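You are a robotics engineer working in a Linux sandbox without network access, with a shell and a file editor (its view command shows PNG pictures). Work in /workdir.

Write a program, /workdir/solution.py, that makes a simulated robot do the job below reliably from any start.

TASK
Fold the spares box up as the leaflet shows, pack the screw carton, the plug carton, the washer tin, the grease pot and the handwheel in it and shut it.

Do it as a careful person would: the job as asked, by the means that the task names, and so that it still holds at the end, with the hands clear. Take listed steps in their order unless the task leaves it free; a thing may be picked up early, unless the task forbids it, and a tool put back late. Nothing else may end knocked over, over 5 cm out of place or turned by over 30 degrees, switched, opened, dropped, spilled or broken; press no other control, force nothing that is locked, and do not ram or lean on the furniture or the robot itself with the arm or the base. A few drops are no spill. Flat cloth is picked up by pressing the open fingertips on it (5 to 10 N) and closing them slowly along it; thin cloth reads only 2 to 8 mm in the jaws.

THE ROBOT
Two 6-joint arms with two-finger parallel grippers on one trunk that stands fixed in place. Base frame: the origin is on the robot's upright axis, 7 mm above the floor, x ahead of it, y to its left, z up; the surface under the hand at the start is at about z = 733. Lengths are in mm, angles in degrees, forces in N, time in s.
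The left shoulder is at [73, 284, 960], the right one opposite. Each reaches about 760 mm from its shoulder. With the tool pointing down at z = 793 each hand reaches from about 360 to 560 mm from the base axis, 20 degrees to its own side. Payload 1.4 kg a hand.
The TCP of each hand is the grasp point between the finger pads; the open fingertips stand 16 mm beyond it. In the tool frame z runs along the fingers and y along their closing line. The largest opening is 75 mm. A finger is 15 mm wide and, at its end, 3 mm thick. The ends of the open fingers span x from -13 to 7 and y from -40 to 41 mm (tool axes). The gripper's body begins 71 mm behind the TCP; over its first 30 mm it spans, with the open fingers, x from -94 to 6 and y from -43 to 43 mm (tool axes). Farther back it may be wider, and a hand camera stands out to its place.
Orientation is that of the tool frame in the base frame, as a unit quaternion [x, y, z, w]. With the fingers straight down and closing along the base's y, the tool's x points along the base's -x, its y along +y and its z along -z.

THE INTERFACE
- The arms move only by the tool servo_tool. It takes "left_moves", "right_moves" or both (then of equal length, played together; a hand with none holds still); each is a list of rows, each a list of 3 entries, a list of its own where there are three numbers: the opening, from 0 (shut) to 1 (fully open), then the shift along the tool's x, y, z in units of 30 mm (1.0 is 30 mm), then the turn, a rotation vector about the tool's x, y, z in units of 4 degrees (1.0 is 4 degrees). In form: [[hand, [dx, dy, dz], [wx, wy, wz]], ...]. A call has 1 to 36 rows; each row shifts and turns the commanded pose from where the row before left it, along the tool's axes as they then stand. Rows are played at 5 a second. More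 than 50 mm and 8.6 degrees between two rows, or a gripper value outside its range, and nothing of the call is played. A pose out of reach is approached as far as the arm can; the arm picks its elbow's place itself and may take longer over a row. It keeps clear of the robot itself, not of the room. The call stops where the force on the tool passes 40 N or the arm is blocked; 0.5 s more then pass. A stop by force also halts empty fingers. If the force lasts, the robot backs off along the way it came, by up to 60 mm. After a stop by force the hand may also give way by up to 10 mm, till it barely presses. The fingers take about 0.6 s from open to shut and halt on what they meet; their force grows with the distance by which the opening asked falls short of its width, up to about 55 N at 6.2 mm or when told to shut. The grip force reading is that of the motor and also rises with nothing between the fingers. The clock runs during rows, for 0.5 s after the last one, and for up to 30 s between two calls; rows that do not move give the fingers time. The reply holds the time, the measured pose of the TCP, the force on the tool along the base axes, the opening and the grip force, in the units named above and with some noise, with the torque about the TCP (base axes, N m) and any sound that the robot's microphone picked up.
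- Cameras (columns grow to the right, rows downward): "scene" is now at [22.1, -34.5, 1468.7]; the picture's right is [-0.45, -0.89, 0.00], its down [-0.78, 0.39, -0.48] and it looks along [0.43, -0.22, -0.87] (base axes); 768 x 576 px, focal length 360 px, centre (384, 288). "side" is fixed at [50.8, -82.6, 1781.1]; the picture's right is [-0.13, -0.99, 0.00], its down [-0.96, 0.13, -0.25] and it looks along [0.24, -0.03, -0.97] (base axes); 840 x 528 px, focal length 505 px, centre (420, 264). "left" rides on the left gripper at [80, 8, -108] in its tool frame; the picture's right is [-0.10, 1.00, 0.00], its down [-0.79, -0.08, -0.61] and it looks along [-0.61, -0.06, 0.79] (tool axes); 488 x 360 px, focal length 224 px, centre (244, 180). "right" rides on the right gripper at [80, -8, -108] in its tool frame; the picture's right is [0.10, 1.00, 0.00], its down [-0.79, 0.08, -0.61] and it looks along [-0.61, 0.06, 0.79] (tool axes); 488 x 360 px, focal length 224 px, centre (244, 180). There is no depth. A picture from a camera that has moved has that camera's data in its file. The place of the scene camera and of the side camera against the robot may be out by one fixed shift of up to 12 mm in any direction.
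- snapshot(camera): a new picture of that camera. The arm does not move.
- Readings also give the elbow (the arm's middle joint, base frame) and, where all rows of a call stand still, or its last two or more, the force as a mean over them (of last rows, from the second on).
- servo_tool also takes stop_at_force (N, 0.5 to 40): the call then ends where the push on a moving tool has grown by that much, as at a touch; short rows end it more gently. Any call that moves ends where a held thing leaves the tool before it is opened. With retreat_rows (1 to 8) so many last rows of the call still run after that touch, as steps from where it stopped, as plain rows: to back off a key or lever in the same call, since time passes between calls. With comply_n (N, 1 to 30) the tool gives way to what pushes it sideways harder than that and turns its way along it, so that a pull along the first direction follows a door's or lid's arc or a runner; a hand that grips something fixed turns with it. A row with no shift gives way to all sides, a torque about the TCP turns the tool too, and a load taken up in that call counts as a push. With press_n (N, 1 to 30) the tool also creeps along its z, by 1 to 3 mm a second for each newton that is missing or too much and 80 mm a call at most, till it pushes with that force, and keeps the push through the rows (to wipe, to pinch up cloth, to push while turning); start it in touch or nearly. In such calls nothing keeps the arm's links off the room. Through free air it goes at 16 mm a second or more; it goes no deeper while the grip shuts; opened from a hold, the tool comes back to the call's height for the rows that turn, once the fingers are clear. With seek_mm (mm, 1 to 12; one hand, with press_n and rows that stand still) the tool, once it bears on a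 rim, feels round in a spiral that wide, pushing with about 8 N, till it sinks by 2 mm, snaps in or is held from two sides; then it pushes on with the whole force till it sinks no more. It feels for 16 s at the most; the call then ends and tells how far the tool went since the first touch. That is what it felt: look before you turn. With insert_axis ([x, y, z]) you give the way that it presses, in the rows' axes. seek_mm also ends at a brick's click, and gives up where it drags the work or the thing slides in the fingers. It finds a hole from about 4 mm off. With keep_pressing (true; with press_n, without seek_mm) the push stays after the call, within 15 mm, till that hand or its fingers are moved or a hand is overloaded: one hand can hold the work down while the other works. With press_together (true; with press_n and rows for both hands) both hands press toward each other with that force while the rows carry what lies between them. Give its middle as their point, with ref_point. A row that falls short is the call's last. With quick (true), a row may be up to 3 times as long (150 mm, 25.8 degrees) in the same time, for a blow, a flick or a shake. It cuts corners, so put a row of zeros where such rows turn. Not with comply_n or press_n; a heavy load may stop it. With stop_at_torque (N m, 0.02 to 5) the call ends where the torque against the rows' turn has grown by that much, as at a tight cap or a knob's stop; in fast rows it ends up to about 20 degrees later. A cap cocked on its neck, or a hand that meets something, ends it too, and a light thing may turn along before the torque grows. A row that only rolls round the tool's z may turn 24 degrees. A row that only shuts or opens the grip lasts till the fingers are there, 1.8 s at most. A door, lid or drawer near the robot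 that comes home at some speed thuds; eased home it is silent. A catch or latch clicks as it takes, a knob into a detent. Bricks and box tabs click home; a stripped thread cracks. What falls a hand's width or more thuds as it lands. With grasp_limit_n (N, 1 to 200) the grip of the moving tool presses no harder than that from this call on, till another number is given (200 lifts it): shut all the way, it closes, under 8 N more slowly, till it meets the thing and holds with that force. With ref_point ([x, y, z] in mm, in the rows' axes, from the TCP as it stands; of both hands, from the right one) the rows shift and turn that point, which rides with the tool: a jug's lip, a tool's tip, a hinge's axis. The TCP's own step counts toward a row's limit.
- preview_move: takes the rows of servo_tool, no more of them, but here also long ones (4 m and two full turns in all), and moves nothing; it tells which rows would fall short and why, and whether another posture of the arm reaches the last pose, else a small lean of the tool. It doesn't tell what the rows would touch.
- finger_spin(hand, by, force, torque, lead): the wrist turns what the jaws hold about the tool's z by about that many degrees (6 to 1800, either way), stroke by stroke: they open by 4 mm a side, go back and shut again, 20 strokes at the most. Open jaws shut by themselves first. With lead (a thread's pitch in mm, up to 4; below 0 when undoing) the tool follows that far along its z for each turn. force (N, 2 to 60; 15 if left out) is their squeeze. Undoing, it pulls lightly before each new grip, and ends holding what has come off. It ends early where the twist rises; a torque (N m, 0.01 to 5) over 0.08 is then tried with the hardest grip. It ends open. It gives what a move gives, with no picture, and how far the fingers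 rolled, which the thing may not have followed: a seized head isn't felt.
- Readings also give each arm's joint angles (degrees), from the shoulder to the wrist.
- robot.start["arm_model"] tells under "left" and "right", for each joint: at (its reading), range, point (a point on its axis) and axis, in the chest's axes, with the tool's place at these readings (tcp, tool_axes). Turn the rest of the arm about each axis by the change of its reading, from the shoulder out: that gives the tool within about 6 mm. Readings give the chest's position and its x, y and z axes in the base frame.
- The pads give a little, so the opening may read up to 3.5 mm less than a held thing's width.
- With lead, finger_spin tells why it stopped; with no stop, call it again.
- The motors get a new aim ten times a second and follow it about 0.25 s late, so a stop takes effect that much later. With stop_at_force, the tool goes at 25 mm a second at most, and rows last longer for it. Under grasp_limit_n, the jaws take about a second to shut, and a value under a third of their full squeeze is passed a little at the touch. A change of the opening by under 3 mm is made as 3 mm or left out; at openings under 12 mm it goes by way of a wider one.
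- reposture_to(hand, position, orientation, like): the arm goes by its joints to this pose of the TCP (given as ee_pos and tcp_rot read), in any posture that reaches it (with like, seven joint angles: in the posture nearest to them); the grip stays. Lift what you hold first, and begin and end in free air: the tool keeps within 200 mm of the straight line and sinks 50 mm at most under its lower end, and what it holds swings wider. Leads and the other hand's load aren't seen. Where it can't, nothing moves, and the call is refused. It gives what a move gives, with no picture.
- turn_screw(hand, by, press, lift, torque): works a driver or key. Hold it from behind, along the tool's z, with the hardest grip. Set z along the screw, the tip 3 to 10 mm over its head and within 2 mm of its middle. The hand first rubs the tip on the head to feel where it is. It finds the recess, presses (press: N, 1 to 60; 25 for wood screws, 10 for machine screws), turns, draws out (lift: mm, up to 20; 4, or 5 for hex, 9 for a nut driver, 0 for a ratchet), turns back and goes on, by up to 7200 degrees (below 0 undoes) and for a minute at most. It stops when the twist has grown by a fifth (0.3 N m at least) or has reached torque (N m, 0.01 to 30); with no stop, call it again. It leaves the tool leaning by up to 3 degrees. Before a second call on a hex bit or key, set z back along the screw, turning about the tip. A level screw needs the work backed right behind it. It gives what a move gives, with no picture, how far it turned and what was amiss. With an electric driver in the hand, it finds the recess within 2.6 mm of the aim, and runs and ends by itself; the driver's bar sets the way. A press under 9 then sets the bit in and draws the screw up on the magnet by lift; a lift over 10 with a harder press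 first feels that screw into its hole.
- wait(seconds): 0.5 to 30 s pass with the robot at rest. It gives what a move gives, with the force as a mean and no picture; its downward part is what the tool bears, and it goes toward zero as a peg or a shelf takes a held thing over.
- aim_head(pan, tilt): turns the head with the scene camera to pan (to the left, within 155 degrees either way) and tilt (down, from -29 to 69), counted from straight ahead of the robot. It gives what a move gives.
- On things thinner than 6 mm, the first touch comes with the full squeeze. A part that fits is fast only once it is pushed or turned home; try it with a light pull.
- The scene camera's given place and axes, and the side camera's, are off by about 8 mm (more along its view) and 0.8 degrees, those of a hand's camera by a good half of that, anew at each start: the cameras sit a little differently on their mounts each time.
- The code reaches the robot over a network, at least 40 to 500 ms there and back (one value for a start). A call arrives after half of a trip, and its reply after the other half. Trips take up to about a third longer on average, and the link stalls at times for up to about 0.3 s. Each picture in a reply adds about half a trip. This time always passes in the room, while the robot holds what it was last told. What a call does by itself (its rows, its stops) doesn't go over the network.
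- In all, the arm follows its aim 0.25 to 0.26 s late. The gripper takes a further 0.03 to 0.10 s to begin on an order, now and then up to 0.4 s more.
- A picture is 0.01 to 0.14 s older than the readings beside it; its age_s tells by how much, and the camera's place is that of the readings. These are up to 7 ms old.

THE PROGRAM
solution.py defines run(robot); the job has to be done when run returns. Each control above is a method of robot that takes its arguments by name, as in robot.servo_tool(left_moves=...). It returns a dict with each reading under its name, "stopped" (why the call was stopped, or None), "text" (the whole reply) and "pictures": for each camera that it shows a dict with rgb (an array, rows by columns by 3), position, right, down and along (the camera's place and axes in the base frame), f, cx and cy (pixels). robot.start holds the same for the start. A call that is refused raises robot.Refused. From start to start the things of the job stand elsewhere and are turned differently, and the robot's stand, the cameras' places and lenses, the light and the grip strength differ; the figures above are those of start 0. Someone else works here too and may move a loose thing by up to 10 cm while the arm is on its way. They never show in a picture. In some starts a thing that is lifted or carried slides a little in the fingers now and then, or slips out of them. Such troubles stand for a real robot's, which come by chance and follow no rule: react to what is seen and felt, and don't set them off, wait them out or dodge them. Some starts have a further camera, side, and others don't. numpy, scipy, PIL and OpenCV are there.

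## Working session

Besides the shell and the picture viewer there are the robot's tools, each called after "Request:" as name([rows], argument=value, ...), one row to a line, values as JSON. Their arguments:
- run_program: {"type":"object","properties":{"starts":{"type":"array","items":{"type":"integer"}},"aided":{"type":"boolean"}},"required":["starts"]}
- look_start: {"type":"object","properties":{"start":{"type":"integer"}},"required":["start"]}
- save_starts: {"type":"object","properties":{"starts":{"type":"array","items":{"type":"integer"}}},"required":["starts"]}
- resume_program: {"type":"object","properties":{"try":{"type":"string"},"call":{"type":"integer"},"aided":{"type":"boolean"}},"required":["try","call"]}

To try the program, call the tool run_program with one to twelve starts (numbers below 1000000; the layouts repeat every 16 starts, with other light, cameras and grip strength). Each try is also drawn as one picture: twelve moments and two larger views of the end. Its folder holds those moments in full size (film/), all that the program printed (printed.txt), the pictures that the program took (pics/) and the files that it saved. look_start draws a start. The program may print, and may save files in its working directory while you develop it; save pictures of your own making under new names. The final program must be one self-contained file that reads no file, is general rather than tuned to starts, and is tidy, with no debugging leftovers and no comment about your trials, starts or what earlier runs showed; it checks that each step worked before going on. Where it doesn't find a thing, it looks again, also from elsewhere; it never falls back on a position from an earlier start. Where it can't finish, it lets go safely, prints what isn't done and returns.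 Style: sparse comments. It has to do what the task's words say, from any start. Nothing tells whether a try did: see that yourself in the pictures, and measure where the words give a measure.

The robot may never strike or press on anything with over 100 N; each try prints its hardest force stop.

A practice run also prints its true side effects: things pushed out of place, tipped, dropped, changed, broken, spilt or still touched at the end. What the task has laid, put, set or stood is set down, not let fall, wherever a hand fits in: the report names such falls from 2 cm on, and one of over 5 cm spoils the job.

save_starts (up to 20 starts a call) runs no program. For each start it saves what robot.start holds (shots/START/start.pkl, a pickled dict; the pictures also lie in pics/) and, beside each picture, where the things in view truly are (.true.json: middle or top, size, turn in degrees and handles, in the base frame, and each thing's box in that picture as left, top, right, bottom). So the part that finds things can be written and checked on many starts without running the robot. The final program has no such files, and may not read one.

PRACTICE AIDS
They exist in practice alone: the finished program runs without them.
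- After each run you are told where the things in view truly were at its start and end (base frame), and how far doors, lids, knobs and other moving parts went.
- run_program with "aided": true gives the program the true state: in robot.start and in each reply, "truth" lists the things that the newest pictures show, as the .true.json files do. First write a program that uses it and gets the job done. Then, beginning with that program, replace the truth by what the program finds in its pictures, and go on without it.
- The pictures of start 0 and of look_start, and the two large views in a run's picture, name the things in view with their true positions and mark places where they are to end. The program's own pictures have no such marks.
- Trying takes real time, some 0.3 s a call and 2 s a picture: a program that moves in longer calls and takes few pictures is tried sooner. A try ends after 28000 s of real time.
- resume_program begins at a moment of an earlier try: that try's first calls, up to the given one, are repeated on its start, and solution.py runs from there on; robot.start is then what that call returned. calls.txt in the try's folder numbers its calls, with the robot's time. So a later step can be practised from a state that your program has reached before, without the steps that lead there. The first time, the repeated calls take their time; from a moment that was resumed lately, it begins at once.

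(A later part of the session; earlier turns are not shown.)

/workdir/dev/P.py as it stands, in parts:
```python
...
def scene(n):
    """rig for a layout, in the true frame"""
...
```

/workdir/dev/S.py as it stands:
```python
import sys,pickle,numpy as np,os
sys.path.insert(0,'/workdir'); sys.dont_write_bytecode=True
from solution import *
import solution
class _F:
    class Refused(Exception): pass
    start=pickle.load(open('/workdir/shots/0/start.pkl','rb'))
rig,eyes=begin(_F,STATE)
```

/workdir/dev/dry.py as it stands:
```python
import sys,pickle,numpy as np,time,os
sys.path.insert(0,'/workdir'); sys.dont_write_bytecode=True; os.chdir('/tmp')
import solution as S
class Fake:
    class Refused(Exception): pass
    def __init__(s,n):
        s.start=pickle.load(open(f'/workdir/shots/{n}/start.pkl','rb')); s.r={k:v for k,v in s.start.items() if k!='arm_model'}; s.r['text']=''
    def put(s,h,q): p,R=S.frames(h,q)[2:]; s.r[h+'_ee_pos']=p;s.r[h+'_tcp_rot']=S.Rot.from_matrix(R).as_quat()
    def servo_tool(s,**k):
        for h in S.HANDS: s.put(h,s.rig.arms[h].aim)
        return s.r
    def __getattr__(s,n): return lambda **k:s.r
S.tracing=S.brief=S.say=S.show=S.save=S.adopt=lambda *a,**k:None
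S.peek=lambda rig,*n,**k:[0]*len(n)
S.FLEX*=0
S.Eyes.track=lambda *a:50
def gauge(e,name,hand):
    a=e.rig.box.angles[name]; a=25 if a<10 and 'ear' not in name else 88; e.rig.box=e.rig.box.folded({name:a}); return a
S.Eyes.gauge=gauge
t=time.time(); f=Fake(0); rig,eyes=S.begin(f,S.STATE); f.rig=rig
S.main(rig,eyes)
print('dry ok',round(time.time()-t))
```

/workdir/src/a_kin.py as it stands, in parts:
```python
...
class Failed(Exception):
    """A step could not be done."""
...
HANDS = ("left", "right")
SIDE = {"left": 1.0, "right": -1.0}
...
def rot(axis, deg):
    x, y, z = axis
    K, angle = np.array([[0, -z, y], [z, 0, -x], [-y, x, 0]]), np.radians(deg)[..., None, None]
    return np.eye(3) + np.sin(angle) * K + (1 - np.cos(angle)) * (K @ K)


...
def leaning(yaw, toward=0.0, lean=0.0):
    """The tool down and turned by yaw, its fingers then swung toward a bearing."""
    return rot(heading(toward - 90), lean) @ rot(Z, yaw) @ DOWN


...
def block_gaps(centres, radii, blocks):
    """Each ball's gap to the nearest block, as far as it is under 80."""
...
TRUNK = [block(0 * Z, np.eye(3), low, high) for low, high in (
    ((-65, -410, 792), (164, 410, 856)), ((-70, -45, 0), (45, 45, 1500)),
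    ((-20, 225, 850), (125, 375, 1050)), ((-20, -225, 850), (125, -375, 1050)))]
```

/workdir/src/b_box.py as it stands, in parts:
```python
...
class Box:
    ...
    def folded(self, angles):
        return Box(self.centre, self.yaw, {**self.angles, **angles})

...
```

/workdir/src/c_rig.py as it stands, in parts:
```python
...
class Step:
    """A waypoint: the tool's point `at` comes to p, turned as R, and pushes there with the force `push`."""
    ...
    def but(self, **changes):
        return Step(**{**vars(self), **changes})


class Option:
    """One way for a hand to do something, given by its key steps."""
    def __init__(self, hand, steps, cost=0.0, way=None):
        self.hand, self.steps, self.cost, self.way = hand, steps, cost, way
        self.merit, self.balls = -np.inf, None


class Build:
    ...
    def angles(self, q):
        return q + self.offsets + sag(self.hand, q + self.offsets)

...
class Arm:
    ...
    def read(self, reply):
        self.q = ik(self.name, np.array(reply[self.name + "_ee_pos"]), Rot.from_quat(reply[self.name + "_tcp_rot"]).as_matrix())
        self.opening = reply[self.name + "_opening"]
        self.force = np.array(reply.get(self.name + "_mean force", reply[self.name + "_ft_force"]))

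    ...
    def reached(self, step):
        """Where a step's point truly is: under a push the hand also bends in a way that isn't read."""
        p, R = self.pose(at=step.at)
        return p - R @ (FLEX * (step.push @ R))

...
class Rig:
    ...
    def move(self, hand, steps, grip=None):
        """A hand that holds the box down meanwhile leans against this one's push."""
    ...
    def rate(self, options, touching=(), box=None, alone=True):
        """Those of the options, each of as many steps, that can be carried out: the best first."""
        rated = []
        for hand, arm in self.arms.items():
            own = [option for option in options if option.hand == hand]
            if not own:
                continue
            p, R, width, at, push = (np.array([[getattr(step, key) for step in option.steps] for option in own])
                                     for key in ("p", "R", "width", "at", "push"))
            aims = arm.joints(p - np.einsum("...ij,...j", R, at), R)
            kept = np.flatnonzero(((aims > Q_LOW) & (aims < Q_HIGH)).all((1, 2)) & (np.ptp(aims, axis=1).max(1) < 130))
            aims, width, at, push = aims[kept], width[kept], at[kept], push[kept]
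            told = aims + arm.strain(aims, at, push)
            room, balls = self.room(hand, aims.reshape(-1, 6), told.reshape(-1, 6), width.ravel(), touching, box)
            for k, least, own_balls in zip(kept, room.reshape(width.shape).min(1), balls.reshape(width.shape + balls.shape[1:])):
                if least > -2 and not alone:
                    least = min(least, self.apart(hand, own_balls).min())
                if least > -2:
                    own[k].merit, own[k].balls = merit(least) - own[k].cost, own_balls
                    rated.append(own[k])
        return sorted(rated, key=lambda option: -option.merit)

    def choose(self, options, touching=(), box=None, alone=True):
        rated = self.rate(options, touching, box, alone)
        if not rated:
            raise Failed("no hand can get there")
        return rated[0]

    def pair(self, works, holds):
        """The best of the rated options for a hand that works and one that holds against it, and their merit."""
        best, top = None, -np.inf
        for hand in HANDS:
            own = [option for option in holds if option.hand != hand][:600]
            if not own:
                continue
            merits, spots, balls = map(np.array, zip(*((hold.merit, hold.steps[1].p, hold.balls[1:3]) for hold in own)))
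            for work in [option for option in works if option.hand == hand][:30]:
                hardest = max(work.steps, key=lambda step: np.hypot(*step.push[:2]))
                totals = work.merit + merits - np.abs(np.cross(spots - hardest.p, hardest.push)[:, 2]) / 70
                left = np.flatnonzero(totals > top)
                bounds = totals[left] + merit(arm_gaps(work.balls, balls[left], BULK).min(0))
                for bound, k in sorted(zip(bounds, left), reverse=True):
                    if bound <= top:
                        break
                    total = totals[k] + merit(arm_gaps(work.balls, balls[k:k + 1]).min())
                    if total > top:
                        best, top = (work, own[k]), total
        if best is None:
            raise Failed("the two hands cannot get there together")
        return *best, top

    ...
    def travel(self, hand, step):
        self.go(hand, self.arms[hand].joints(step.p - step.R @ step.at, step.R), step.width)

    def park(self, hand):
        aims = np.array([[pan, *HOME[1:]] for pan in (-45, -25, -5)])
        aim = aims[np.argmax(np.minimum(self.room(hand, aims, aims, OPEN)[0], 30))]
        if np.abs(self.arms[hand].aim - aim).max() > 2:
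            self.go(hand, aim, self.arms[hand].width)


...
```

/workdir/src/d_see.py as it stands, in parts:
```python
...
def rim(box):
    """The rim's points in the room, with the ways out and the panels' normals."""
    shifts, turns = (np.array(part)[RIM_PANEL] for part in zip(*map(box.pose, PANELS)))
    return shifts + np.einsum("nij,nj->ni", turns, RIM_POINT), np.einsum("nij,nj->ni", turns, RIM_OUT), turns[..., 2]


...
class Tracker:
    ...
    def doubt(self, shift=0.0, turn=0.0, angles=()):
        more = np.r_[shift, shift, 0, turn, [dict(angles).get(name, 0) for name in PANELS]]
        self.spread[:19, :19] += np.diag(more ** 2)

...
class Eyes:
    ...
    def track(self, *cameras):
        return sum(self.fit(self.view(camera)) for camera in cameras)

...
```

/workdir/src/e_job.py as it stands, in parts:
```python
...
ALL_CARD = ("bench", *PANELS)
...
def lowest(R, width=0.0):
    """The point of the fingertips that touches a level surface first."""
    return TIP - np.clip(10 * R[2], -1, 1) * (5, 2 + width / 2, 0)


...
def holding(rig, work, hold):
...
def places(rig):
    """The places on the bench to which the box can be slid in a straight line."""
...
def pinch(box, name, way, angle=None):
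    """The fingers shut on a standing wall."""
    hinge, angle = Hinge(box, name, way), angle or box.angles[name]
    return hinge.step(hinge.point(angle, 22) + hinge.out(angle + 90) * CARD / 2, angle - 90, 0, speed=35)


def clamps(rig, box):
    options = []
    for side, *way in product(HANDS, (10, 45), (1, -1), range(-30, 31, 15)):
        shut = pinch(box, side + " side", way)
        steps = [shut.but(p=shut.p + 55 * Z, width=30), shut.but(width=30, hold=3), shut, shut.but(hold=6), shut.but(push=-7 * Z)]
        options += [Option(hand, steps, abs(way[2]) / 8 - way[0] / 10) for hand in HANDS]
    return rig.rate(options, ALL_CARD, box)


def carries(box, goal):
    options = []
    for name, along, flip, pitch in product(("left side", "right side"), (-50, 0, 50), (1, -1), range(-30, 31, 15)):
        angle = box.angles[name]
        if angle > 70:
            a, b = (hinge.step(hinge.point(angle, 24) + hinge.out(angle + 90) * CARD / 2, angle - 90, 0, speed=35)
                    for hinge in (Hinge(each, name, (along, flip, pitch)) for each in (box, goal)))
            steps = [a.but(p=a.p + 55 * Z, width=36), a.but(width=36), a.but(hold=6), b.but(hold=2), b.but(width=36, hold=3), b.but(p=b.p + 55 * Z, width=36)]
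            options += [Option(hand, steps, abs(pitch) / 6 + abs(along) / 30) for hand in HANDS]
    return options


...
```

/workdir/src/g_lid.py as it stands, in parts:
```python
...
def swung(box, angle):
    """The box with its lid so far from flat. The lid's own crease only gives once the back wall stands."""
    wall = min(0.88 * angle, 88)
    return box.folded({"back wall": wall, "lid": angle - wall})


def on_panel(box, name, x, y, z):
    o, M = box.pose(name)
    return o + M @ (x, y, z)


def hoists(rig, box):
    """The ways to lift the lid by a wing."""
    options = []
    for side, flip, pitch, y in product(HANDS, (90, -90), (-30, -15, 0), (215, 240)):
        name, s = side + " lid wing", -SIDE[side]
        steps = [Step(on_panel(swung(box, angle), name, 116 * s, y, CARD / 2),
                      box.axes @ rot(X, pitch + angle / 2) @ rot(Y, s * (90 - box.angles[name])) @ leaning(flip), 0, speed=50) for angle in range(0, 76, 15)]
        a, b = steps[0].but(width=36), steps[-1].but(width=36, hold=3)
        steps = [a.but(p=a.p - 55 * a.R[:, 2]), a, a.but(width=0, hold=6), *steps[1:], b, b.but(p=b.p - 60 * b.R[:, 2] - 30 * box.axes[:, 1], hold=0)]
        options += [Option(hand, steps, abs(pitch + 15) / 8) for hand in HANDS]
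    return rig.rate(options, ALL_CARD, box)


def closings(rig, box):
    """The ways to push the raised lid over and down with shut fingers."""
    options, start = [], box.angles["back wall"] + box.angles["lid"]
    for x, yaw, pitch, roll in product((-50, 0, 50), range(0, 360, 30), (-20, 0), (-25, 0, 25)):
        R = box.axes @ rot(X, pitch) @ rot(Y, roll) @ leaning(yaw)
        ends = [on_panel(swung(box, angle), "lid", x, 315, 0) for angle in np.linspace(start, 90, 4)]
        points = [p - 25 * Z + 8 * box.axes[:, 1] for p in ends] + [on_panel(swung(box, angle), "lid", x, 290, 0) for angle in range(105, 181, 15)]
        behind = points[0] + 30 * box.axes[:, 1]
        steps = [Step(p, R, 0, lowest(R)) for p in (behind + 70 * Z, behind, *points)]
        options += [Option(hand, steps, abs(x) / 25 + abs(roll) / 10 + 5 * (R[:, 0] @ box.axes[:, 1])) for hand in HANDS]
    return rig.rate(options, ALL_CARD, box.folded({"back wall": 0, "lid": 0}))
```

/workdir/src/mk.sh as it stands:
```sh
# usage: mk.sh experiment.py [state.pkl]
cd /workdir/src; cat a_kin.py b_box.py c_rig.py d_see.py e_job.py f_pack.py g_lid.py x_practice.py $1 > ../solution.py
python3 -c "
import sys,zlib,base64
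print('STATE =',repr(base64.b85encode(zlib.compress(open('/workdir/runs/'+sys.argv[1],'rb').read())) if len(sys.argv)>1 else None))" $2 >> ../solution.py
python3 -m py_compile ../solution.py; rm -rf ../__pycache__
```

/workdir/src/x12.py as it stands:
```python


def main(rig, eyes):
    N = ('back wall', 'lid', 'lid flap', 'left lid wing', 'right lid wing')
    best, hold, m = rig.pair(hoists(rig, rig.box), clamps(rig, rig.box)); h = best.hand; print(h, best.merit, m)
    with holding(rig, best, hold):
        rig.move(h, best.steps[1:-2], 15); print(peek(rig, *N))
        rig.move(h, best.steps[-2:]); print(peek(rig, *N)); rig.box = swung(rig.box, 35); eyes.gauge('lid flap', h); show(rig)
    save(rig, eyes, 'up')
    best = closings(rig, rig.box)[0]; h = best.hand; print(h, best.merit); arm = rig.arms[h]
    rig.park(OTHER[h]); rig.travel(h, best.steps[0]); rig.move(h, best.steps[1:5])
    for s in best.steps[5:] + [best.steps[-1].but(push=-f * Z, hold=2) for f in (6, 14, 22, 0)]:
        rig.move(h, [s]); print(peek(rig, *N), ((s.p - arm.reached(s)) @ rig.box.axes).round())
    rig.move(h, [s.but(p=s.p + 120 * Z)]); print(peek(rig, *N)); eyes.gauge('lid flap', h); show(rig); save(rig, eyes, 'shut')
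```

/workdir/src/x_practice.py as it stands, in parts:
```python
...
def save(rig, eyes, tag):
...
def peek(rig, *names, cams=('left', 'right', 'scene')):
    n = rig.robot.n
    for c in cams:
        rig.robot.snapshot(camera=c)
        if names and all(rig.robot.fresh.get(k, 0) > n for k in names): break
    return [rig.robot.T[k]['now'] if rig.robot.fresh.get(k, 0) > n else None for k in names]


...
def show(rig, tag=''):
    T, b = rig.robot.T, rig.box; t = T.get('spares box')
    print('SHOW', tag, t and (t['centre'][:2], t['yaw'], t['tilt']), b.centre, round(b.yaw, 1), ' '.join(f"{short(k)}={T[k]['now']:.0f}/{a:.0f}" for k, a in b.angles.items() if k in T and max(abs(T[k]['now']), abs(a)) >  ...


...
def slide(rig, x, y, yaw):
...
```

```bash
cd /workdir/src; python3 - <<'E'
s=open('c_rig.py').read()
s=s.replace('''        self.merit, self.balls = -np.inf, None
''','''        self.columns = [np.array([getattr(step, key) for step in steps]) for key in ("p", "R", "width", "at", "push")]
        self.merit, self.balls = -np.inf, None
''')
s=s.replace('''        """Those of the options, each of as many steps, that can be carried out: the best first."""
        rated = []
''','''        """Those of the options, each of as many steps, that can be carried out: the best first.

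        If the box that is given lies elsewhere than the true one, they are moved along with it."""
        rated, box = [], box or self.box
        turn = box.axes @ self.box.axes.T
''')
s=s.replace('''            p, R, width, at, push = (np.array([[getattr(step, key) for step in option.steps] for option in own])
                                     for key in ("p", "R", "width", "at", "push"))
''','''            p, R, width, at, push = map(np.array, zip(*(option.columns for option in own)))
            p, R, push = (p - self.box.centre) @ turn.T + box.centre, turn @ R, push @ turn.T
''')
s=s.replace('''            aims, width, at, push = aims[kept], width[kept], at[kept], push[kept]
''','''            if not len(kept):
                continue
            aims, width, at, push = aims[kept], width[kept], at[kept], push[kept]
''')
s=s.replace('''        if best is None:
            raise Failed("the two hands cannot get there together")
        return *best, top''','''        return *best, top''').replace("best, top = None, -np.inf","best, top = (None, None), -np.inf")
open('c_rig.py','w').write(s)
E
cd ../dev; cat > t5.py <<'E'
from S import *
import time
real=rig.rate; rig.rate=lambda o,*a:o
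H,C=hoists(rig,rig.box),clamps(rig,rig.box); K=closings(rig,swung(rig.box,35)); rig.rate=real
t=time.time(); P=places(rig); res=[]; cl=[]
for b in P:
    w=rig.rate(H,ALL_CARD,b); m=rig.pair(w,rig.rate(C,ALL_CARD,b))[2] if w else -np.inf
    k=rig.rate(K,ALL_CARD,b)
    res.append((max(m,-999),*b.centre[:2],b.yaw,w[0].merit if w else -999,k[0].merit if k else -999))
res=np.array(res); print(len(P),time.time()-t,(res[:,0]>-999).sum(),(res[:,4]>-999).sum())
print(res[np.argsort(-res[:,0])][:10].round()); print(res[np.argsort(-res[:,4])][:5].round())
E
cd ../src; sh mk.sh x12.py 078_start12/ready.pkl; cd ../dev; python3 t5.py
```

```text
1087 64.17675375938416 66 277
[[  -5.  340.  120.   40.   -7. -999.]
 [  -6.  340.  100.   40.   -8. -999.]
 [  -9.  360.  100.   40.  -11.  -12.]
 [  -9.  340.  160.   40.  -11.  -20.]
 [ -10.  320.   80.   30.   -6.   -7.]
 [ -11.  340.   80.   30.  -12.   -1.]
 [ -11.  340.  140.   40.  -13. -999.]
 [ -12.  320.   60.   30.   -9.   -8.]
 [ -13.  340.   60.   30.  -14.   -5.]
 [ -13.  360.   80.   40.  -14.  -18.]]
[[-999.  420. -200.    0.   -3.   -2.]
 [-999.  420. -140.   10.   -3.    0.]
 [-999.  420. -160.   10.   -3.    0.]
 [-999.  420. -200.   10.   -3.    2.]
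 [-999.  420. -180.   10.   -3.    0.]]
```

```bash
cd /workdir/dev; sed -i 's/^t=time.time(); P=places(rig); /t=time.time(); P=[b for b in places(rig) if min(block_gaps(rim(swung(b,a))[0],0,TRUNK+rig.walls).min() for a in (8,16,24,34))>8]; /' t5.py; python3 t5.py
```

```text
495 31.941032648086548 19 195
[[ -21.  460.  -40.   40.  -10.    2.]
 [ -21.  460.  -60.   40.  -12.    2.]
 [ -25.  420. -180.   30.  -12.    1.]
 [ -25.  460.  -80.   40.  -16.    1.]
 [ -25.  420. -160.   30.  -11.    1.]
 [ -26.  460.  -20.   40.   -8.    1.]
 [ -26.  420. -200.   30.  -12.    1.]
 [ -27.  440. -160.   30.   -6.    2.]
 [ -29.  420. -140.   30.  -15.    1.]
 [ -30.  440. -140.   30.   -8.    2.]]
[[-999.  420. -200.    0.   -3.   -2.]
 [-999.  420. -140.   10.   -3.    0.]
 [-999.  420. -160.   10.   -3.    0.]
 [-999.  420. -200.   10.   -3.    2.]
 [-999.  420. -180.   10.   -3.    0.]]
```

```bash
cd /workdir/src; sed -i "s/^    best, hold, m = /    slide(rig, 457, -50, 40)\n    best, hold, m = /" x12.py; sh mk.sh x12.py 078_start12/ready.pkl; python3 ../dev/dry.py | grep -v '^\[0' | tail -5
```

```text
drag 50 [0. 0.] 0 right -9.487698977647337 -18.21801390169789
left 1.6262418958257348
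dry ok 1
```

Request:
resume_program(try="078_start12", call=1037, aided=true)

```text
start 12: the program ran to its end; ended at 1927 s after 62 calls; force stops 0; side effects: spares lid is still touched; spares flap is still touched; picture: runs/079_start12/film.png
truly, at the start (base frame, mm): spares box middle [340.0, 34.0, 742.0], turned 44.0 degrees; screw carton middle [490.0, -228.0, 752.0], turned -105.0 degrees; spares box inside top [339.0, 35.0, 744.0], turned 44.0 degrees; plug carton middle [673.0, -34.0, 752.0], turned -43.0 degrees; washer tin middle [559.0, -162.0, 751.0], turned 178.0 degrees; grease pot middle [594.0, -225.0, 753.0], turned -139.0 degrees; handwheel middle [603.0, 69.0, 753.0], turned 52.0 degrees; spares box back wall middle [259.0, 117.0, 742.0], turned to -0.0 degrees (shut 90.0, open 0.0); spares box left front ear middle [332.0, -138.0, 742.0], turned to -0.0 degrees (shut 90.0, open 0.0); spares box right side middle [430.0, 122.0, 742.0], turned to 0.0 degrees (shut 90.0, open 0.0); spares box right back ear middle [349.0, 205.0, 742.0], turned to 0.0 degrees (shut 90.0, open 0.0); leaflet middle [459.0, 287.0, 888.0], turned -51.0 degrees; spares box left side middle [250.0, -54.0, 742.0], turned to 0.0 degrees (shut 90.0, open 0.0); spares box left back ear middle [169.0, 29.0, 742.0], turned to 0.0 degrees (shut 90.0, open 0.0); spares box front wall middle [421.0, -49.0, 742.0], turned to -0.0 degrees (shut 90.0, open 0.0); spares box lid middle [181.0, 196.0, 742.0], turned to 0.0 degrees (shut 90.0, open 0.0)
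truly, at the end (base frame, mm): spares box middle [522.0, -173.0, 742.0], turned 21.0 degrees; screw carton middle [467.0, -160.0, 755.0], turned -140.0 degrees; spares box inside top [521.0, -172.0, 744.0], turned 21.0 degrees; plug carton middle [546.0, -120.0, 755.0], turned -168.0 degrees; washer tin middle [478.0, -215.0, 754.0], turned -126.0 degrees; grease pot middle [526.0, -190.0, 756.0], turned -115.0 degrees; handwheel middle [580.0, -164.0, 756.0], turned 17.0 degrees; spares box lid middle [488.0, -85.0, 876.0], turned to 17.9 degrees (shut 90.0, open 0.0); spares box back wall middle [487.0, -83.0, 766.0], turned to 77.0 degrees (shut 90.0, open 0.0); spares box right back ear middle [560.0, -65.0, 767.0], turned to 90.0 degrees (shut 90.0, open 0.0); spares box right lid wing middle [585.0, -68.0, 878.0], turned to 93.2 degrees (shut 90.0, open 0.0); spares box left back ear middle [421.0, -117.0, 767.0], turned to 88.9 degrees (shut 90.0, open 0.0); spares box left lid wing middle [403.0, -138.0, 878.0], turned to 85.4 degrees (shut 90.0, open 0.0); spares box lid flap middle [498.0, -110.0, 957.0], turned to 100.0 degrees (shut 90.0, open 0.0); spares box right side middle [617.0, -137.0, 767.0], turned to 88.9 degrees (shut 90.0, open 0.0); spares box left side middle [427.0, -210.0, 767.0], turned to 90.2 degrees (shut 90.0, open 0.0)
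truly, parts that move: spares box back wall turns from 90 (shut) to 0 (open) degrees: -0 at the start, -0 to 90.5 on the way, 77 at the end; spares box left front ear turns from 90 (shut) to 0 (open) degrees: -0 at the start, -0 to -0 on the way, -0 at the end; spares box right side turns from 90 (shut) to 0 (open) degrees: 0 at the start, 0 to 91.6 on the way, 88.9 at the end; spares box right back ear turns from 90 (shut) to 0 (open) degrees: 0 at the start, 0 to 90.1 on the way, 90 at the end; spares box left side turns from 90 (shut) to 0 (open) degrees: 0 at the start, 0 to 91.6 on the way, 90.2 at the end; spares box left back ear turns from 90 (shut) to 0 (open) degrees: 0 at the start, 0 to 90 on the way, 88.9 at the end; spares box front wall turns from 90 (shut) to 0 (open) degrees: -0 at the start, -0 to 89.5 on the way, 89.5 at the end; spares box lid turns from 90 (shut) to 0 (open) degrees: 0 at the start, -3.1 to 20.9 on the way, 17.9 at the end
drag 169 [ 3. -6.] -1 right -8.93492880571512 -19.001893607145092
DRIFT right [-0.4 -1.2  1.4 -0.2 -0.2 -0.4] [-0.3 -0.8  0.9 -0.1 -0.2 -0.4] [55.2, 0.6, 100.3, 85.4, 93.3]
[11.4, None, None, None, 93.3]
SHOW  ([451.0, -60.0], 43.0, 0) [463.5 -64.  739.3] 42.8 fw=90/89 wt=80/80 iw=99/99 bw=11/11 lf=100/100 ls=90/91 llw=85/87 lbe=85/85 rs=89/89 rlw=93/94 rbe=90/90
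<up@24>
left -5.923037518617381
[59.6, 11.5, 100.0, 85.4, 93.3] [-2. -7.  3.]
[74.9, 10.7, 100.0, 85.4, 93.3] [ 1. -6.  1.]
[86.4, 10.0, 100.0, 85.4, 93.3] [ 0. -5. -1.]
[90.5, 20.9, 100.0, 85.4, 93.3] [ 1. -4. -2.]
[89.8, 15.1, 100.0, 85.4, 93.2] [-3. -4. -1.]
[88.2, 12.9, 100.0, 85.4, 93.2] [-4. -4. -3.]
[90.5, 11.6, 100.0, 85.4, 93.2] [-6. -2. -9.]
[89.5, 13.9, 100.0, 85.4, 93.2] [ -1. -28.  36.]
[89.3, 14.0, None, 85.4, 93.2] [  0. -38.  45.]
[89.2, 14.0, None, 85.4, 93.2] [ -0. -40.  47.]
[90.4, 14.1, None, 85.4, 93.2] [ -1. -17.  33.]
[77.0, 18.0, 100.0, 85.4, 93.2]
fit [0, 0, 0] SHOW  ([522.0, -173.0], 21.0, 0) [463.5 -64.  739.3] 42.8 fw=90/90 wt=80/80 iw=99/99 bw=77/77 l=18/18 lf=100/100 ls=90/90 llw=85/85 lbe=89/89 rs=89/89 rlw=93/93 rbe=90/90
<shut@62>
```

```bash
cd /workdir/src; python3 - <<'E'
s=open('e_job.py').read()
s=s.replace('''def clamps(rig, box):
    options = []
    for side, *way in product(HANDS, (10, 45), (1, -1), range(-30, 31, 15)):
        shut = pinch(box, side + " side", way)''','''def clamps(box, ys):
    options = []
    for side, y, flip, pitch in product(HANDS, ys, (1, -1), range(-30, 31, 15)):
        shut = pinch(box, side + " side", (-SIDE[side] * y, flip, pitch))''')
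s=s.replace('''        options += [Option(hand, steps, abs(way[2]) / 8 - way[0] / 10) for hand in HANDS]
    return rig.rate(options, ALL_CARD, box)''','''        options += [Option(hand, steps, abs(pitch) / 8) for hand in HANDS]
    return options''')
open('e_job.py','w').write(s)
s=open('g_lid.py').read()
s=s[:s.index('def closings')].replace("def hoists(rig, box)","def hoists(box)").replace("    return rig.rate(options, ALL_CARD, box)\n","    return options\n")+'''def push_steps(box, way, end, count):
    """Shut fingers come down behind the lid and push it on round its creases."""
    (x, R), steps = way, []
    for angle in np.linspace(box.angles["back wall"] + box.angles["lid"], end, count):
        p = on_panel(swung(box, angle), "lid", x, 315, 0) - 25 * Z if angle < 90 else on_panel(swung(box, angle), "lid", x, 290, 0)
        steps.append(Step(p + np.interp(angle, (100, 150), (7, 0)) * box.axes[:, 1], box.axes @ R, 0, lowest(R)))
    behind = steps[0].but(p=steps[0].p + 22 * box.axes[:, 1])
    return [behind.but(p=behind.p + 80 * Z), behind, *steps]


def pushes(box, end):
    options = []
    for x, yaw, pitch, roll in product((-50, 0, 50), range(0, 360, 30), (-20, 0), (-25, 0, 25)):
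        R = rot(X, pitch) @ rot(Y, roll) @ leaning(yaw)
        if R[1, 0] < 0.1:
            steps = push_steps(box, (x, R), end, 3)
            options += [Option(hand, steps, abs(x) / 25 + abs(roll) / 10, (x, R)) for hand in HANDS]
    return options
'''
open('g_lid.py','w').write(s)
E
sh mk.sh x12.py 079_start12/up.pkl; cd ../dev; cat > t5.py <<'E'
from S import *
import time
H,C=pushes(rig.box,122),clamps(rig.box,(-55,-30))
t=time.time(); P=[b for b in places(rig) if min(block_gaps(rim(swung(b,a))[0],0,TRUNK+rig.walls).min() for a in (8,16,24,34))>8]; res=[]
for b in P:
    c=rig.rate(C,ALL_CARD,swung(b,122)); w=rig.rate(H,ALL_CARD,b) if c else []; m=rig.pair(w,c)[2]
    res.append((max(m,-999),*b.centre[:2],b.yaw,w[0].merit if w else -999,c[0].merit if c else -999))
res=np.array(res); print(len(P),time.time()-t,(res[:,0]>-999).sum(),(res[:,4]>-999).sum())
print(res[np.argsort(-res[:,0])][:10].round())
E
python3 t5.py
```

```text
486 10.136180639266968 133 133
[[ -38.  460. -120.   30.   -7.  -31.]
 [ -38.  440. -120.   30.   -7.  -31.]
 [ -38.  400. -160.   20.   -7.  -31.]
 [ -38.  420. -160.   20.   -7.  -31.]
 [ -38.  480. -100.   30.   -7.  -31.]
 [ -38.  460. -100.   30.   -7.  -31.]
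 [ -38.  440. -100.   30.   -7.  -31.]
 [ -38.  400. -140.   20.   -7.  -31.]
 [ -38.  380. -140.   20.   -7.  -31.]
 [ -38.  420. -140.   20.   -7.  -31.]]
```

```bash
cd /workdir/src; cat > x12.py <<'E'


def main(rig, eyes):
    N = ('back wall', 'lid', 'lid flap', 'left lid wing', 'right lid wing')
    for h in HANDS: rig.park(h)
    eyes.tracker.doubt(15, 8); eyes.track('scene'); show(rig)
    slide(rig, 440, -120, 30)
    best, hold, m = rig.pair(rig.rate(pushes(rig.box, 122), ALL_CARD), rig.rate(clamps(rig.box, (-55, -30)), ALL_CARD, swung(rig.box, 118))); h = best.hand; print(h, best.merit, m)
    with holding(rig, best, hold):
        steps = push_steps(rig.box, best.way, 122, 8); rig.move(h, steps[:5])
        for s in steps[5:]: rig.move(h, [s]); print(peek(rig, *N))
        rig.move(h, [s.but(p=s.p + 80 * Z + 40 * rig.box.axes[:, 1])]); eyes.gauge('lid flap', h); show(rig)
    rig.park(hold.hand); save(rig, eyes, 'over')
    best = rig.choose(pushes(rig.box, 180), ALL_CARD, swung(rig.box, 0)); h = best.hand; print(h, best.merit); arm = rig.arms[h]
    steps = push_steps(rig.box, best.way, 180, 8)
    rig.travel(h, steps[0]); rig.move(h, steps[1:5])
    for s in steps[5:] + [steps[-1].but(push=-f * Z, hold=2) for f in (6, 14, 22, 0)]:
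        rig.move(h, [s]); print(peek(rig, *N), ((s.p - arm.reached(s)) @ rig.box.axes).round())
    rig.move(h, [s.but(p=s.p + 120 * Z)]); print(peek(rig, *N)); eyes.gauge('lid flap', h); show(rig); save(rig, eyes, 'shut')
E
sh mk.sh x12.py 079_start12/up.pkl; python3 ../dev/dry.py | grep -v '^\[0' | tail -5
```

```text
drag 50 [0. 0.] 0 left -6.551197866999936 -30.525068707491542
right -10.556045375659505
dry ok 1
```

Request:
resume_program(try="079_start12", call=1061, aided=true)

```text
start 12: the program ran to its end; ended at 2005 s after 90 calls; force stops 0; side effects: none; picture: runs/080_start12/film.png
truly, at the start (base frame, mm): spares box middle [340.0, 34.0, 742.0], turned 44.0 degrees; screw carton middle [490.0, -228.0, 752.0], turned -105.0 degrees; spares box inside top [339.0, 35.0, 744.0], turned 44.0 degrees; plug carton middle [673.0, -34.0, 752.0], turned -43.0 degrees; washer tin middle [559.0, -162.0, 751.0], turned 178.0 degrees; grease pot middle [594.0, -225.0, 753.0], turned -139.0 degrees; handwheel middle [603.0, 69.0, 753.0], turned 52.0 degrees; spares box back wall middle [259.0, 117.0, 742.0], turned to -0.0 degrees (shut 90.0, open 0.0); spares box left front ear middle [332.0, -138.0, 742.0], turned to -0.0 degrees (shut 90.0, open 0.0); spares box right side middle [430.0, 122.0, 742.0], turned to 0.0 degrees (shut 90.0, open 0.0); spares box right back ear middle [349.0, 205.0, 742.0], turned to 0.0 degrees (shut 90.0, open 0.0); leaflet middle [459.0, 287.0, 888.0], turned -51.0 degrees; spares box left side middle [250.0, -54.0, 742.0], turned to 0.0 degrees (shut 90.0, open 0.0); spares box left back ear middle [169.0, 29.0, 742.0], turned to 0.0 degrees (shut 90.0, open 0.0); spares box front wall middle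 [421.0, -49.0, 742.0], turned to -0.0 degrees (shut 90.0, open 0.0); spares box lid middle [181.0, 196.0, 742.0], turned to 0.0 degrees (shut 90.0, open 0.0)
truly, at the end (base frame, mm): spares box middle [441.0, -124.0, 742.0], turned 28.0 degrees; screw carton middle [392.0, -122.0, 755.0], turned -134.0 degrees; spares box inside top [440.0, -122.0, 744.0], turned 28.0 degrees; plug carton middle [464.0, -76.0, 755.0], turned -163.0 degrees; washer tin middle [410.0, -174.0, 754.0], turned -120.0 degrees; grease pot middle [453.0, -145.0, 756.0], turned -108.0 degrees; handwheel middle [503.0, -116.0, 756.0], turned 24.0 degrees; spares box wall top middle [483.0, -202.0, 792.0], turned to 83.9 degrees (shut 90.0, open 0.0); spares box inner wall middle [481.0, -198.0, 768.0], turned to 95.2 degrees (shut 90.0, open 0.0); spares box front wall middle [484.0, -205.0, 767.0], turned to 89.4 degrees (shut 90.0, open 0.0); spares box left side middle [351.0, -172.0, 767.0], turned to 88.9 degrees (shut 90.0, open 0.0); spares box right side middle [531.0, -76.0, 767.0], turned to 88.9 degrees (shut 90.0, open 0.0); spares box left back ear middle [333.0, -79.0, 767.0], turned to 85.0 degrees (shut 90.0, open 0.0); spares box right back ear middle [465.0, -11.0, 767.0], turned to 90.0 degrees (shut 90.0, open 0.0); spares box back wall middle [389.0, -26.0, 758.0], turned to 39.5 degrees (shut 90.0, open 0.0); leaflet middle [459.0, 287.0, 888.0], turned -51.0 degrees
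truly, parts that move: spares box back wall turns from 90 (shut) to 0 (open) degrees: -0 at the start, -0 to 55.2 on the way, 39.5 at the end; spares box left front ear turns from 90 (shut) to 0 (open) degrees: -0 at the start, -0 to 89.6 on the way, 89.6 at the end; spares box right side turns from 90 (shut) to 0 (open) degrees: 0 at the start, 0 to 91.6 on the way, 88.9 at the end; spares box right back ear turns from 90 (shut) to 0 (open) degrees: 0 at the start, 0 to 90.1 on the way, 90 at the end; spares box left side turns from 90 (shut) to 0 (open) degrees: 0 at the start, 0 to 91.6 on the way, 88.9 at the end; spares box left back ear turns from 90 (shut) to 0 (open) degrees: 0 at the start, 0 to 90 on the way, 85 at the end; spares box front wall turns from 90 (shut) to 0 (open) degrees: -0 at the start, -0 to 89.5 on the way, 89.4 at the end; spares box lid turns from 90 (shut) to 0 (open) degrees: 0 at the start, -3.1 to 29.5 on the way, 10.6 at the end
DRIFT left [ 1.   0.7 -1.2  0.2 -0.1  0.3] [ 0.4  0.7 -0.7  0.2 -0.2  0.3] SHOW  ([451.0, -59.0], 43.0, 0) [463.6 -64.1 739.3] 42.8 wt=80/80 iw=99/99 l=-3/0 lf=100/100 ls=90/91 llw=85/87 lbe=85/85 rlw=93/94
drag 154 [-2.  3.] 1 left -7.689865509057096 -31.59612421223038
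[None, 8.7, 100.0, 85.4, 93.2]
[None, 11.3, 100.0, 85.4, 93.2]
[None, 11.0, 100.0, 85.4, 93.2]
[None, 13.1, 100.0, 85.4, 93.2]
[None, 29.5, 100.0, 85.4, 93.2]
SHOW  ([430.0, -112.0], 28.0, 0) [ 442.5 -115.5  738.7] 27.8 fw=89/88 wt=84/84 iw=95/95 bw=33/30 l=30/24 lf=100/100 ls=92/92 llw=85/87 lbe=88/88 rs=89/89 rlw=93/93
<over@44>
right -2.6943164948900886
[39.5, 10.6, 100.9, 85.4, 93.2] [ 1. -1.  2.]
[39.5, 10.6, None, 85.4, 93.2] [ 1. -1.  2.]
[39.5, 10.6, None, None, None] [ 2. -2.  2.]
[39.5, 10.6, None, None, None] [ 2. -1.  2.]
[39.5, 10.6, None, None, None] [ 3. -2.  1.]
[39.5, None, None, 85.4, None] [28. -5. 25.]
[39.5, None, None, None, None] [32. -6. 28.]
[39.5, None, None, None, None] [35. -7. 29.]
[39.5, 10.6, None, None, None] [15. -3. 19.]
[39.5, None, None, None, None]
SHOW  ([441.0, -124.0], 28.0, 0) [ 454.5 -128.3  738.6] 28.2 fw=89/89 wt=84/84 iw=95/95 bw=40/39 l=11/11 lf=101/101 ls=89/89 llw=85/86 lfe=90/90 lbe=85/85 rs=89/89 rlw=93/93 rbe=90/90
<shut@90>
```

View /workdir/runs/080_start12/film.png

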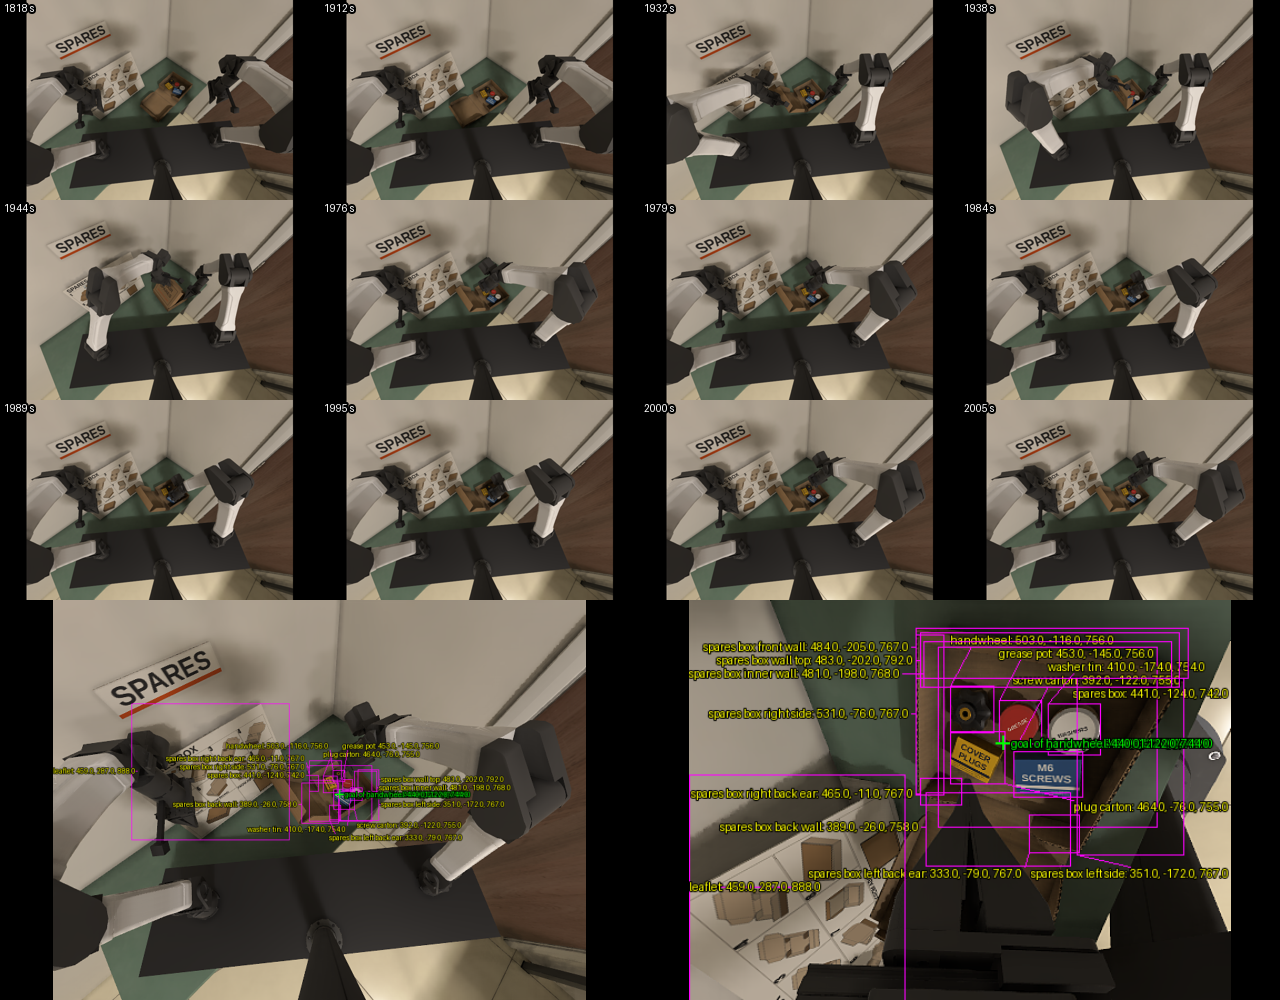

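```bash
cd /workdir/runs/080_start12; ls pics | grep png | tr '\n' ' '; ls film
```

```text
1153_scene.png 1159_scene.png 1165_left.png 1166_right.png 1167_scene.png 1169_left.png 1170_right.png 1171_scene.png 1173_left.png 1174_right.png 1175_scene.png 1177_left.png 1178_right.png 1179_scene.png 1181_left.png 1182_right.png 1183_scene.png 1186_scene.png 1188_right.png 1190_left.png 1197_left.png 1199_left.png 1200_right.png 1201_scene.png 1203_left.png 1204_right.png 1205_scene.png 1207_left.png 1208_right.png 1209_scene.png 1211_left.png 1212_right.png 1213_scene.png 1215_left.png 1216_right.png 1217_scene.png 1219_left.png 1220_right.png 1221_scene.png 1223_left.png 1224_right.png 1225_scene.png 1227_left.png 1228_right.png 1229_scene.png 1231_left.png 1232_right.png 1233_scene.png 1235_scene.png 1237_left.png 1239_right.png 00_1818s.png
01_1912s.png
02_1932s.png
03_1938s.png
04_1944s.png
05_1976s.png
06_1979s.png
07_1984s.png
08_1989s.png
09_1995s.png
10_2000s.png
11_2005s.png
```

```bash
cd /workdir/src; tail -2 ../runs/080_start12/calls.txt | cut -c1-100; python3 - <<'E'
s=open('g_lid.py').read()
s=s.replace('''    wall = min(0.88 * angle, 88)
''','''    wall = min(angle - max(0.12 * angle, box.angles["lid"]), 88)
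''')
s=s.replace('315, 0) - 25 * Z if angle < 90 else on_panel(swung(box, angle), "lid", x, 290, 0)','313, 0) - 30 * Z if angle < 90 else on_panel(swung(box, angle), "lid", x, 283, 0)')
open('g_lid.py','w').write(s)
E
cat > x13.py <<'E'


def main(rig, eyes):
    N = ('back wall', 'lid', 'lid flap', 'left lid wing', 'right lid wing')
    best = rig.choose(pushes(rig.box, 180), ALL_CARD, rig.box.folded({'back wall':0,'lid':0})); h = best.hand; print(h, best.merit); arm = rig.arms[h]
    steps = push_steps(rig.box, best.way, 180, 10)
    rig.travel(h, steps[0]); rig.move(h, steps[1:5])
    for s in steps[5:] + [steps[-1].but(push=-f * Z, hold=2) for f in (6, 14, 22, 0)]:
        rig.move(h, [s]); print(peek(rig, *N), ((s.p - arm.reached(s)) @ rig.box.axes).round())
    rig.move(h, [s.but(p=s.p + 120 * Z)]); print(peek(rig, *N)); eyes.gauge('lid flap', h); show(rig); save(rig, eyes, 'shut')
E
sh mk.sh x13.py 080_start12/shut.pkl; python3 ../dev/dry.py | grep -v '^\[0' | tail -5
```

```text
1150 2004.4 s wait
1151 2004.6 s snapshot
right -2.6943164948900886
dry ok 0
```

Request:
resume_program(try="080_start12", call=1151, aided=true)

```text
start 12: the program ran to its end; ended at 2051 s after 49 calls; force stops 0; side effects: none; picture: runs/081_start12/film.png
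truly, at the start (base frame, mm): spares box middle [340.0, 34.0, 742.0], turned 44.0 degrees; screw carton middle [490.0, -228.0, 752.0], turned -105.0 degrees; spares box inside top [339.0, 35.0, 744.0], turned 44.0 degrees; plug carton middle [673.0, -34.0, 752.0], turned -43.0 degrees; washer tin middle [559.0, -162.0, 751.0], turned 178.0 degrees; grease pot middle [594.0, -225.0, 753.0], turned -139.0 degrees; handwheel middle [603.0, 69.0, 753.0], turned 52.0 degrees; spares box back wall middle [259.0, 117.0, 742.0], turned to -0.0 degrees (shut 90.0, open 0.0); spares box left front ear middle [332.0, -138.0, 742.0], turned to -0.0 degrees (shut 90.0, open 0.0); spares box right side middle [430.0, 122.0, 742.0], turned to 0.0 degrees (shut 90.0, open 0.0); spares box right back ear middle [349.0, 205.0, 742.0], turned to 0.0 degrees (shut 90.0, open 0.0); leaflet middle [459.0, 287.0, 888.0], turned -51.0 degrees; spares box left side middle [250.0, -54.0, 742.0], turned to 0.0 degrees (shut 90.0, open 0.0); spares box left back ear middle [169.0, 29.0, 742.0], turned to 0.0 degrees (shut 90.0, open 0.0); spares box front wall middle [421.0, -49.0, 742.0], turned to -0.0 degrees (shut 90.0, open 0.0); spares box lid middle [181.0, 196.0, 742.0], turned to 0.0 degrees (shut 90.0, open 0.0)
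truly, at the end (base frame, mm): spares box middle [441.0, -125.0, 742.0], turned 28.0 degrees; screw carton middle [391.0, -123.0, 755.0], turned -134.0 degrees; spares box inside top [440.0, -123.0, 744.0], turned 28.0 degrees; plug carton middle [464.0, -77.0, 755.0], turned -163.0 degrees; washer tin middle [409.0, -175.0, 754.0], turned -120.0 degrees; grease pot middle [453.0, -146.0, 756.0], turned -109.0 degrees; handwheel middle [502.0, -117.0, 756.0], turned 24.0 degrees; spares box lid flap middle [415.0, -76.0, 937.0], turned to 100.2 degrees (shut 90.0, open 0.0); spares box wall top middle [482.0, -203.0, 792.0], turned to 83.9 degrees (shut 90.0, open 0.0); spares box lid middle [395.0, -38.0, 863.0], turned to 55.7 degrees (shut 90.0, open 0.0); spares box inner wall middle [481.0, -199.0, 768.0], turned to 95.2 degrees (shut 90.0, open 0.0); spares box front wall middle [484.0, -206.0, 767.0], turned to 89.4 degrees (shut 90.0, open 0.0); spares box right lid wing middle [488.0, -10.0, 861.0], turned to 93.2 degrees (shut 90.0, open 0.0); spares box left lid wing middle [318.0, -101.0, 861.0], turned to 87.9 degrees (shut 90.0, open 0.0); spares box left side middle [351.0, -172.0, 767.0], turned to 89.5 degrees (shut 90.0, open 0.0); spares box right side middle [531.0, -77.0, 767.0], turned to 89.5 degrees (shut 90.0, open 0.0)
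truly, parts that move: spares box back wall turns from 90 (shut) to 0 (open) degrees: -0 at the start, -0 to 90.5 on the way, 90.5 at the end; spares box left front ear turns from 90 (shut) to 0 (open) degrees: -0 at the start, -0 to -0 on the way, -0 at the end; spares box right side turns from 90 (shut) to 0 (open) degrees: 0 at the start, 0 to 89.5 on the way, 89.5 at the end; spares box right back ear turns from 90 (shut) to 0 (open) degrees: 0 at the start, 0 to 90 on the way, 90 at the end; spares box left side turns from 90 (shut) to 0 (open) degrees: 0 at the start, 0 to 91.6 on the way, 89.5 at the end; spares box left back ear turns from 90 (shut) to 0 (open) degrees: 0 at the start, 0 to 90 on the way, 90 at the end; spares box front wall turns from 90 (shut) to 0 (open) degrees: -0 at the start, -0 to 89.5 on the way, 89.4 at the end; spares box lid turns from 90 (shut) to 0 (open) degrees: 0 at the start, -3.1 to 92 on the way, 55.7 at the end
right -2.6943164948900886
DRIFT right [-0.5 -1.3  1.9 -1.4 -0.4 -0.5] [-0.4 -1.2  1.8 -1.3 -0.5 -0.3] [75.9, 17.6, 100.8, 85.4, 93.2] [-1. -3.  0.]
[85.0, 19.8, 100.8, 85.4, 93.2] [-1. -4.  0.]
[90.5, 27.0, 100.7, 85.4, 93.2] [-1. -7. -1.]
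[90.5, 42.7, 100.6, 85.4, 93.2] [-2. -6. -2.]
[None, 57.8, 100.5, 86.8, 93.2] [-1. -7. -3.]
[None, 73.5, 100.3, 87.2, 93.2] [-1. -5. -3.]
[None, 88.3, 100.1, 87.7, 93.2] [-2. -5. -3.]
[None, 91.9, 100.1, 87.9, 93.2] [ 2. -5.  4.]
[None, 91.9, 100.4, 87.9, 93.2] [ 3. -5.  5.]
[None, 92.0, 101.1, 87.9, 93.2] [ 6. -6.  6.]
[None, 92.0, 101.6, 87.9, 93.2] [ 2. -5.  5.]
[None, 55.7, 100.2, 87.9, 93.2]
fit [73, 0, 0] SHOW  ([441.0, -125.0], 28.0, 0) [ 444.7 -110.7  738.6] 28.2 fw=89/89 wt=84/84 iw=95/95 bw=90/91 l=56/56 lf=100/100 ls=90/89 llw=88/88 lbe=90/90 rs=90/90 rlw=93/93 rbe=90/90
<shut@49>
```

```bash
cd /workdir/runs/081_start12; ls pics | grep png | tr '\n' ' '; python3 - <<'E'
from PIL import Image
import glob
S=sorted(glob.glob('pics/*scene.png')); R=sorted(glob.glob('pics/*right.png'))
out=Image.new('RGB',(1400,900))
for i,f in enumerate((S[-4],S[-1])): out.paste(Image.open(f).crop((380,170,555,300)).resize((700,520),Image.LANCZOS),(700*i,0))
for i,f in enumerate((R[-4],R[-1])): out.paste(Image.open(f),(700*i,530))
out.save('/workdir/v/a.png')
E
```

```text
1242_right.png 1247_left.png 1249_left.png 1251_left.png 1253_left.png 1255_left.png 1256_right.png 1257_scene.png 1259_left.png 1260_right.png 1261_scene.png 1263_left.png 1264_right.png 1265_scene.png 1267_left.png 1268_right.png 1269_scene.png 1271_left.png 1272_right.png 1273_scene.png 1275_left.png 1276_right.png 1277_scene.png 1279_left.png 1280_right.png 1281_scene.png 1283_left.png 1284_right.png 1285_scene.png 1287_scene.png 1289_left.png 1291_right.png 
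```

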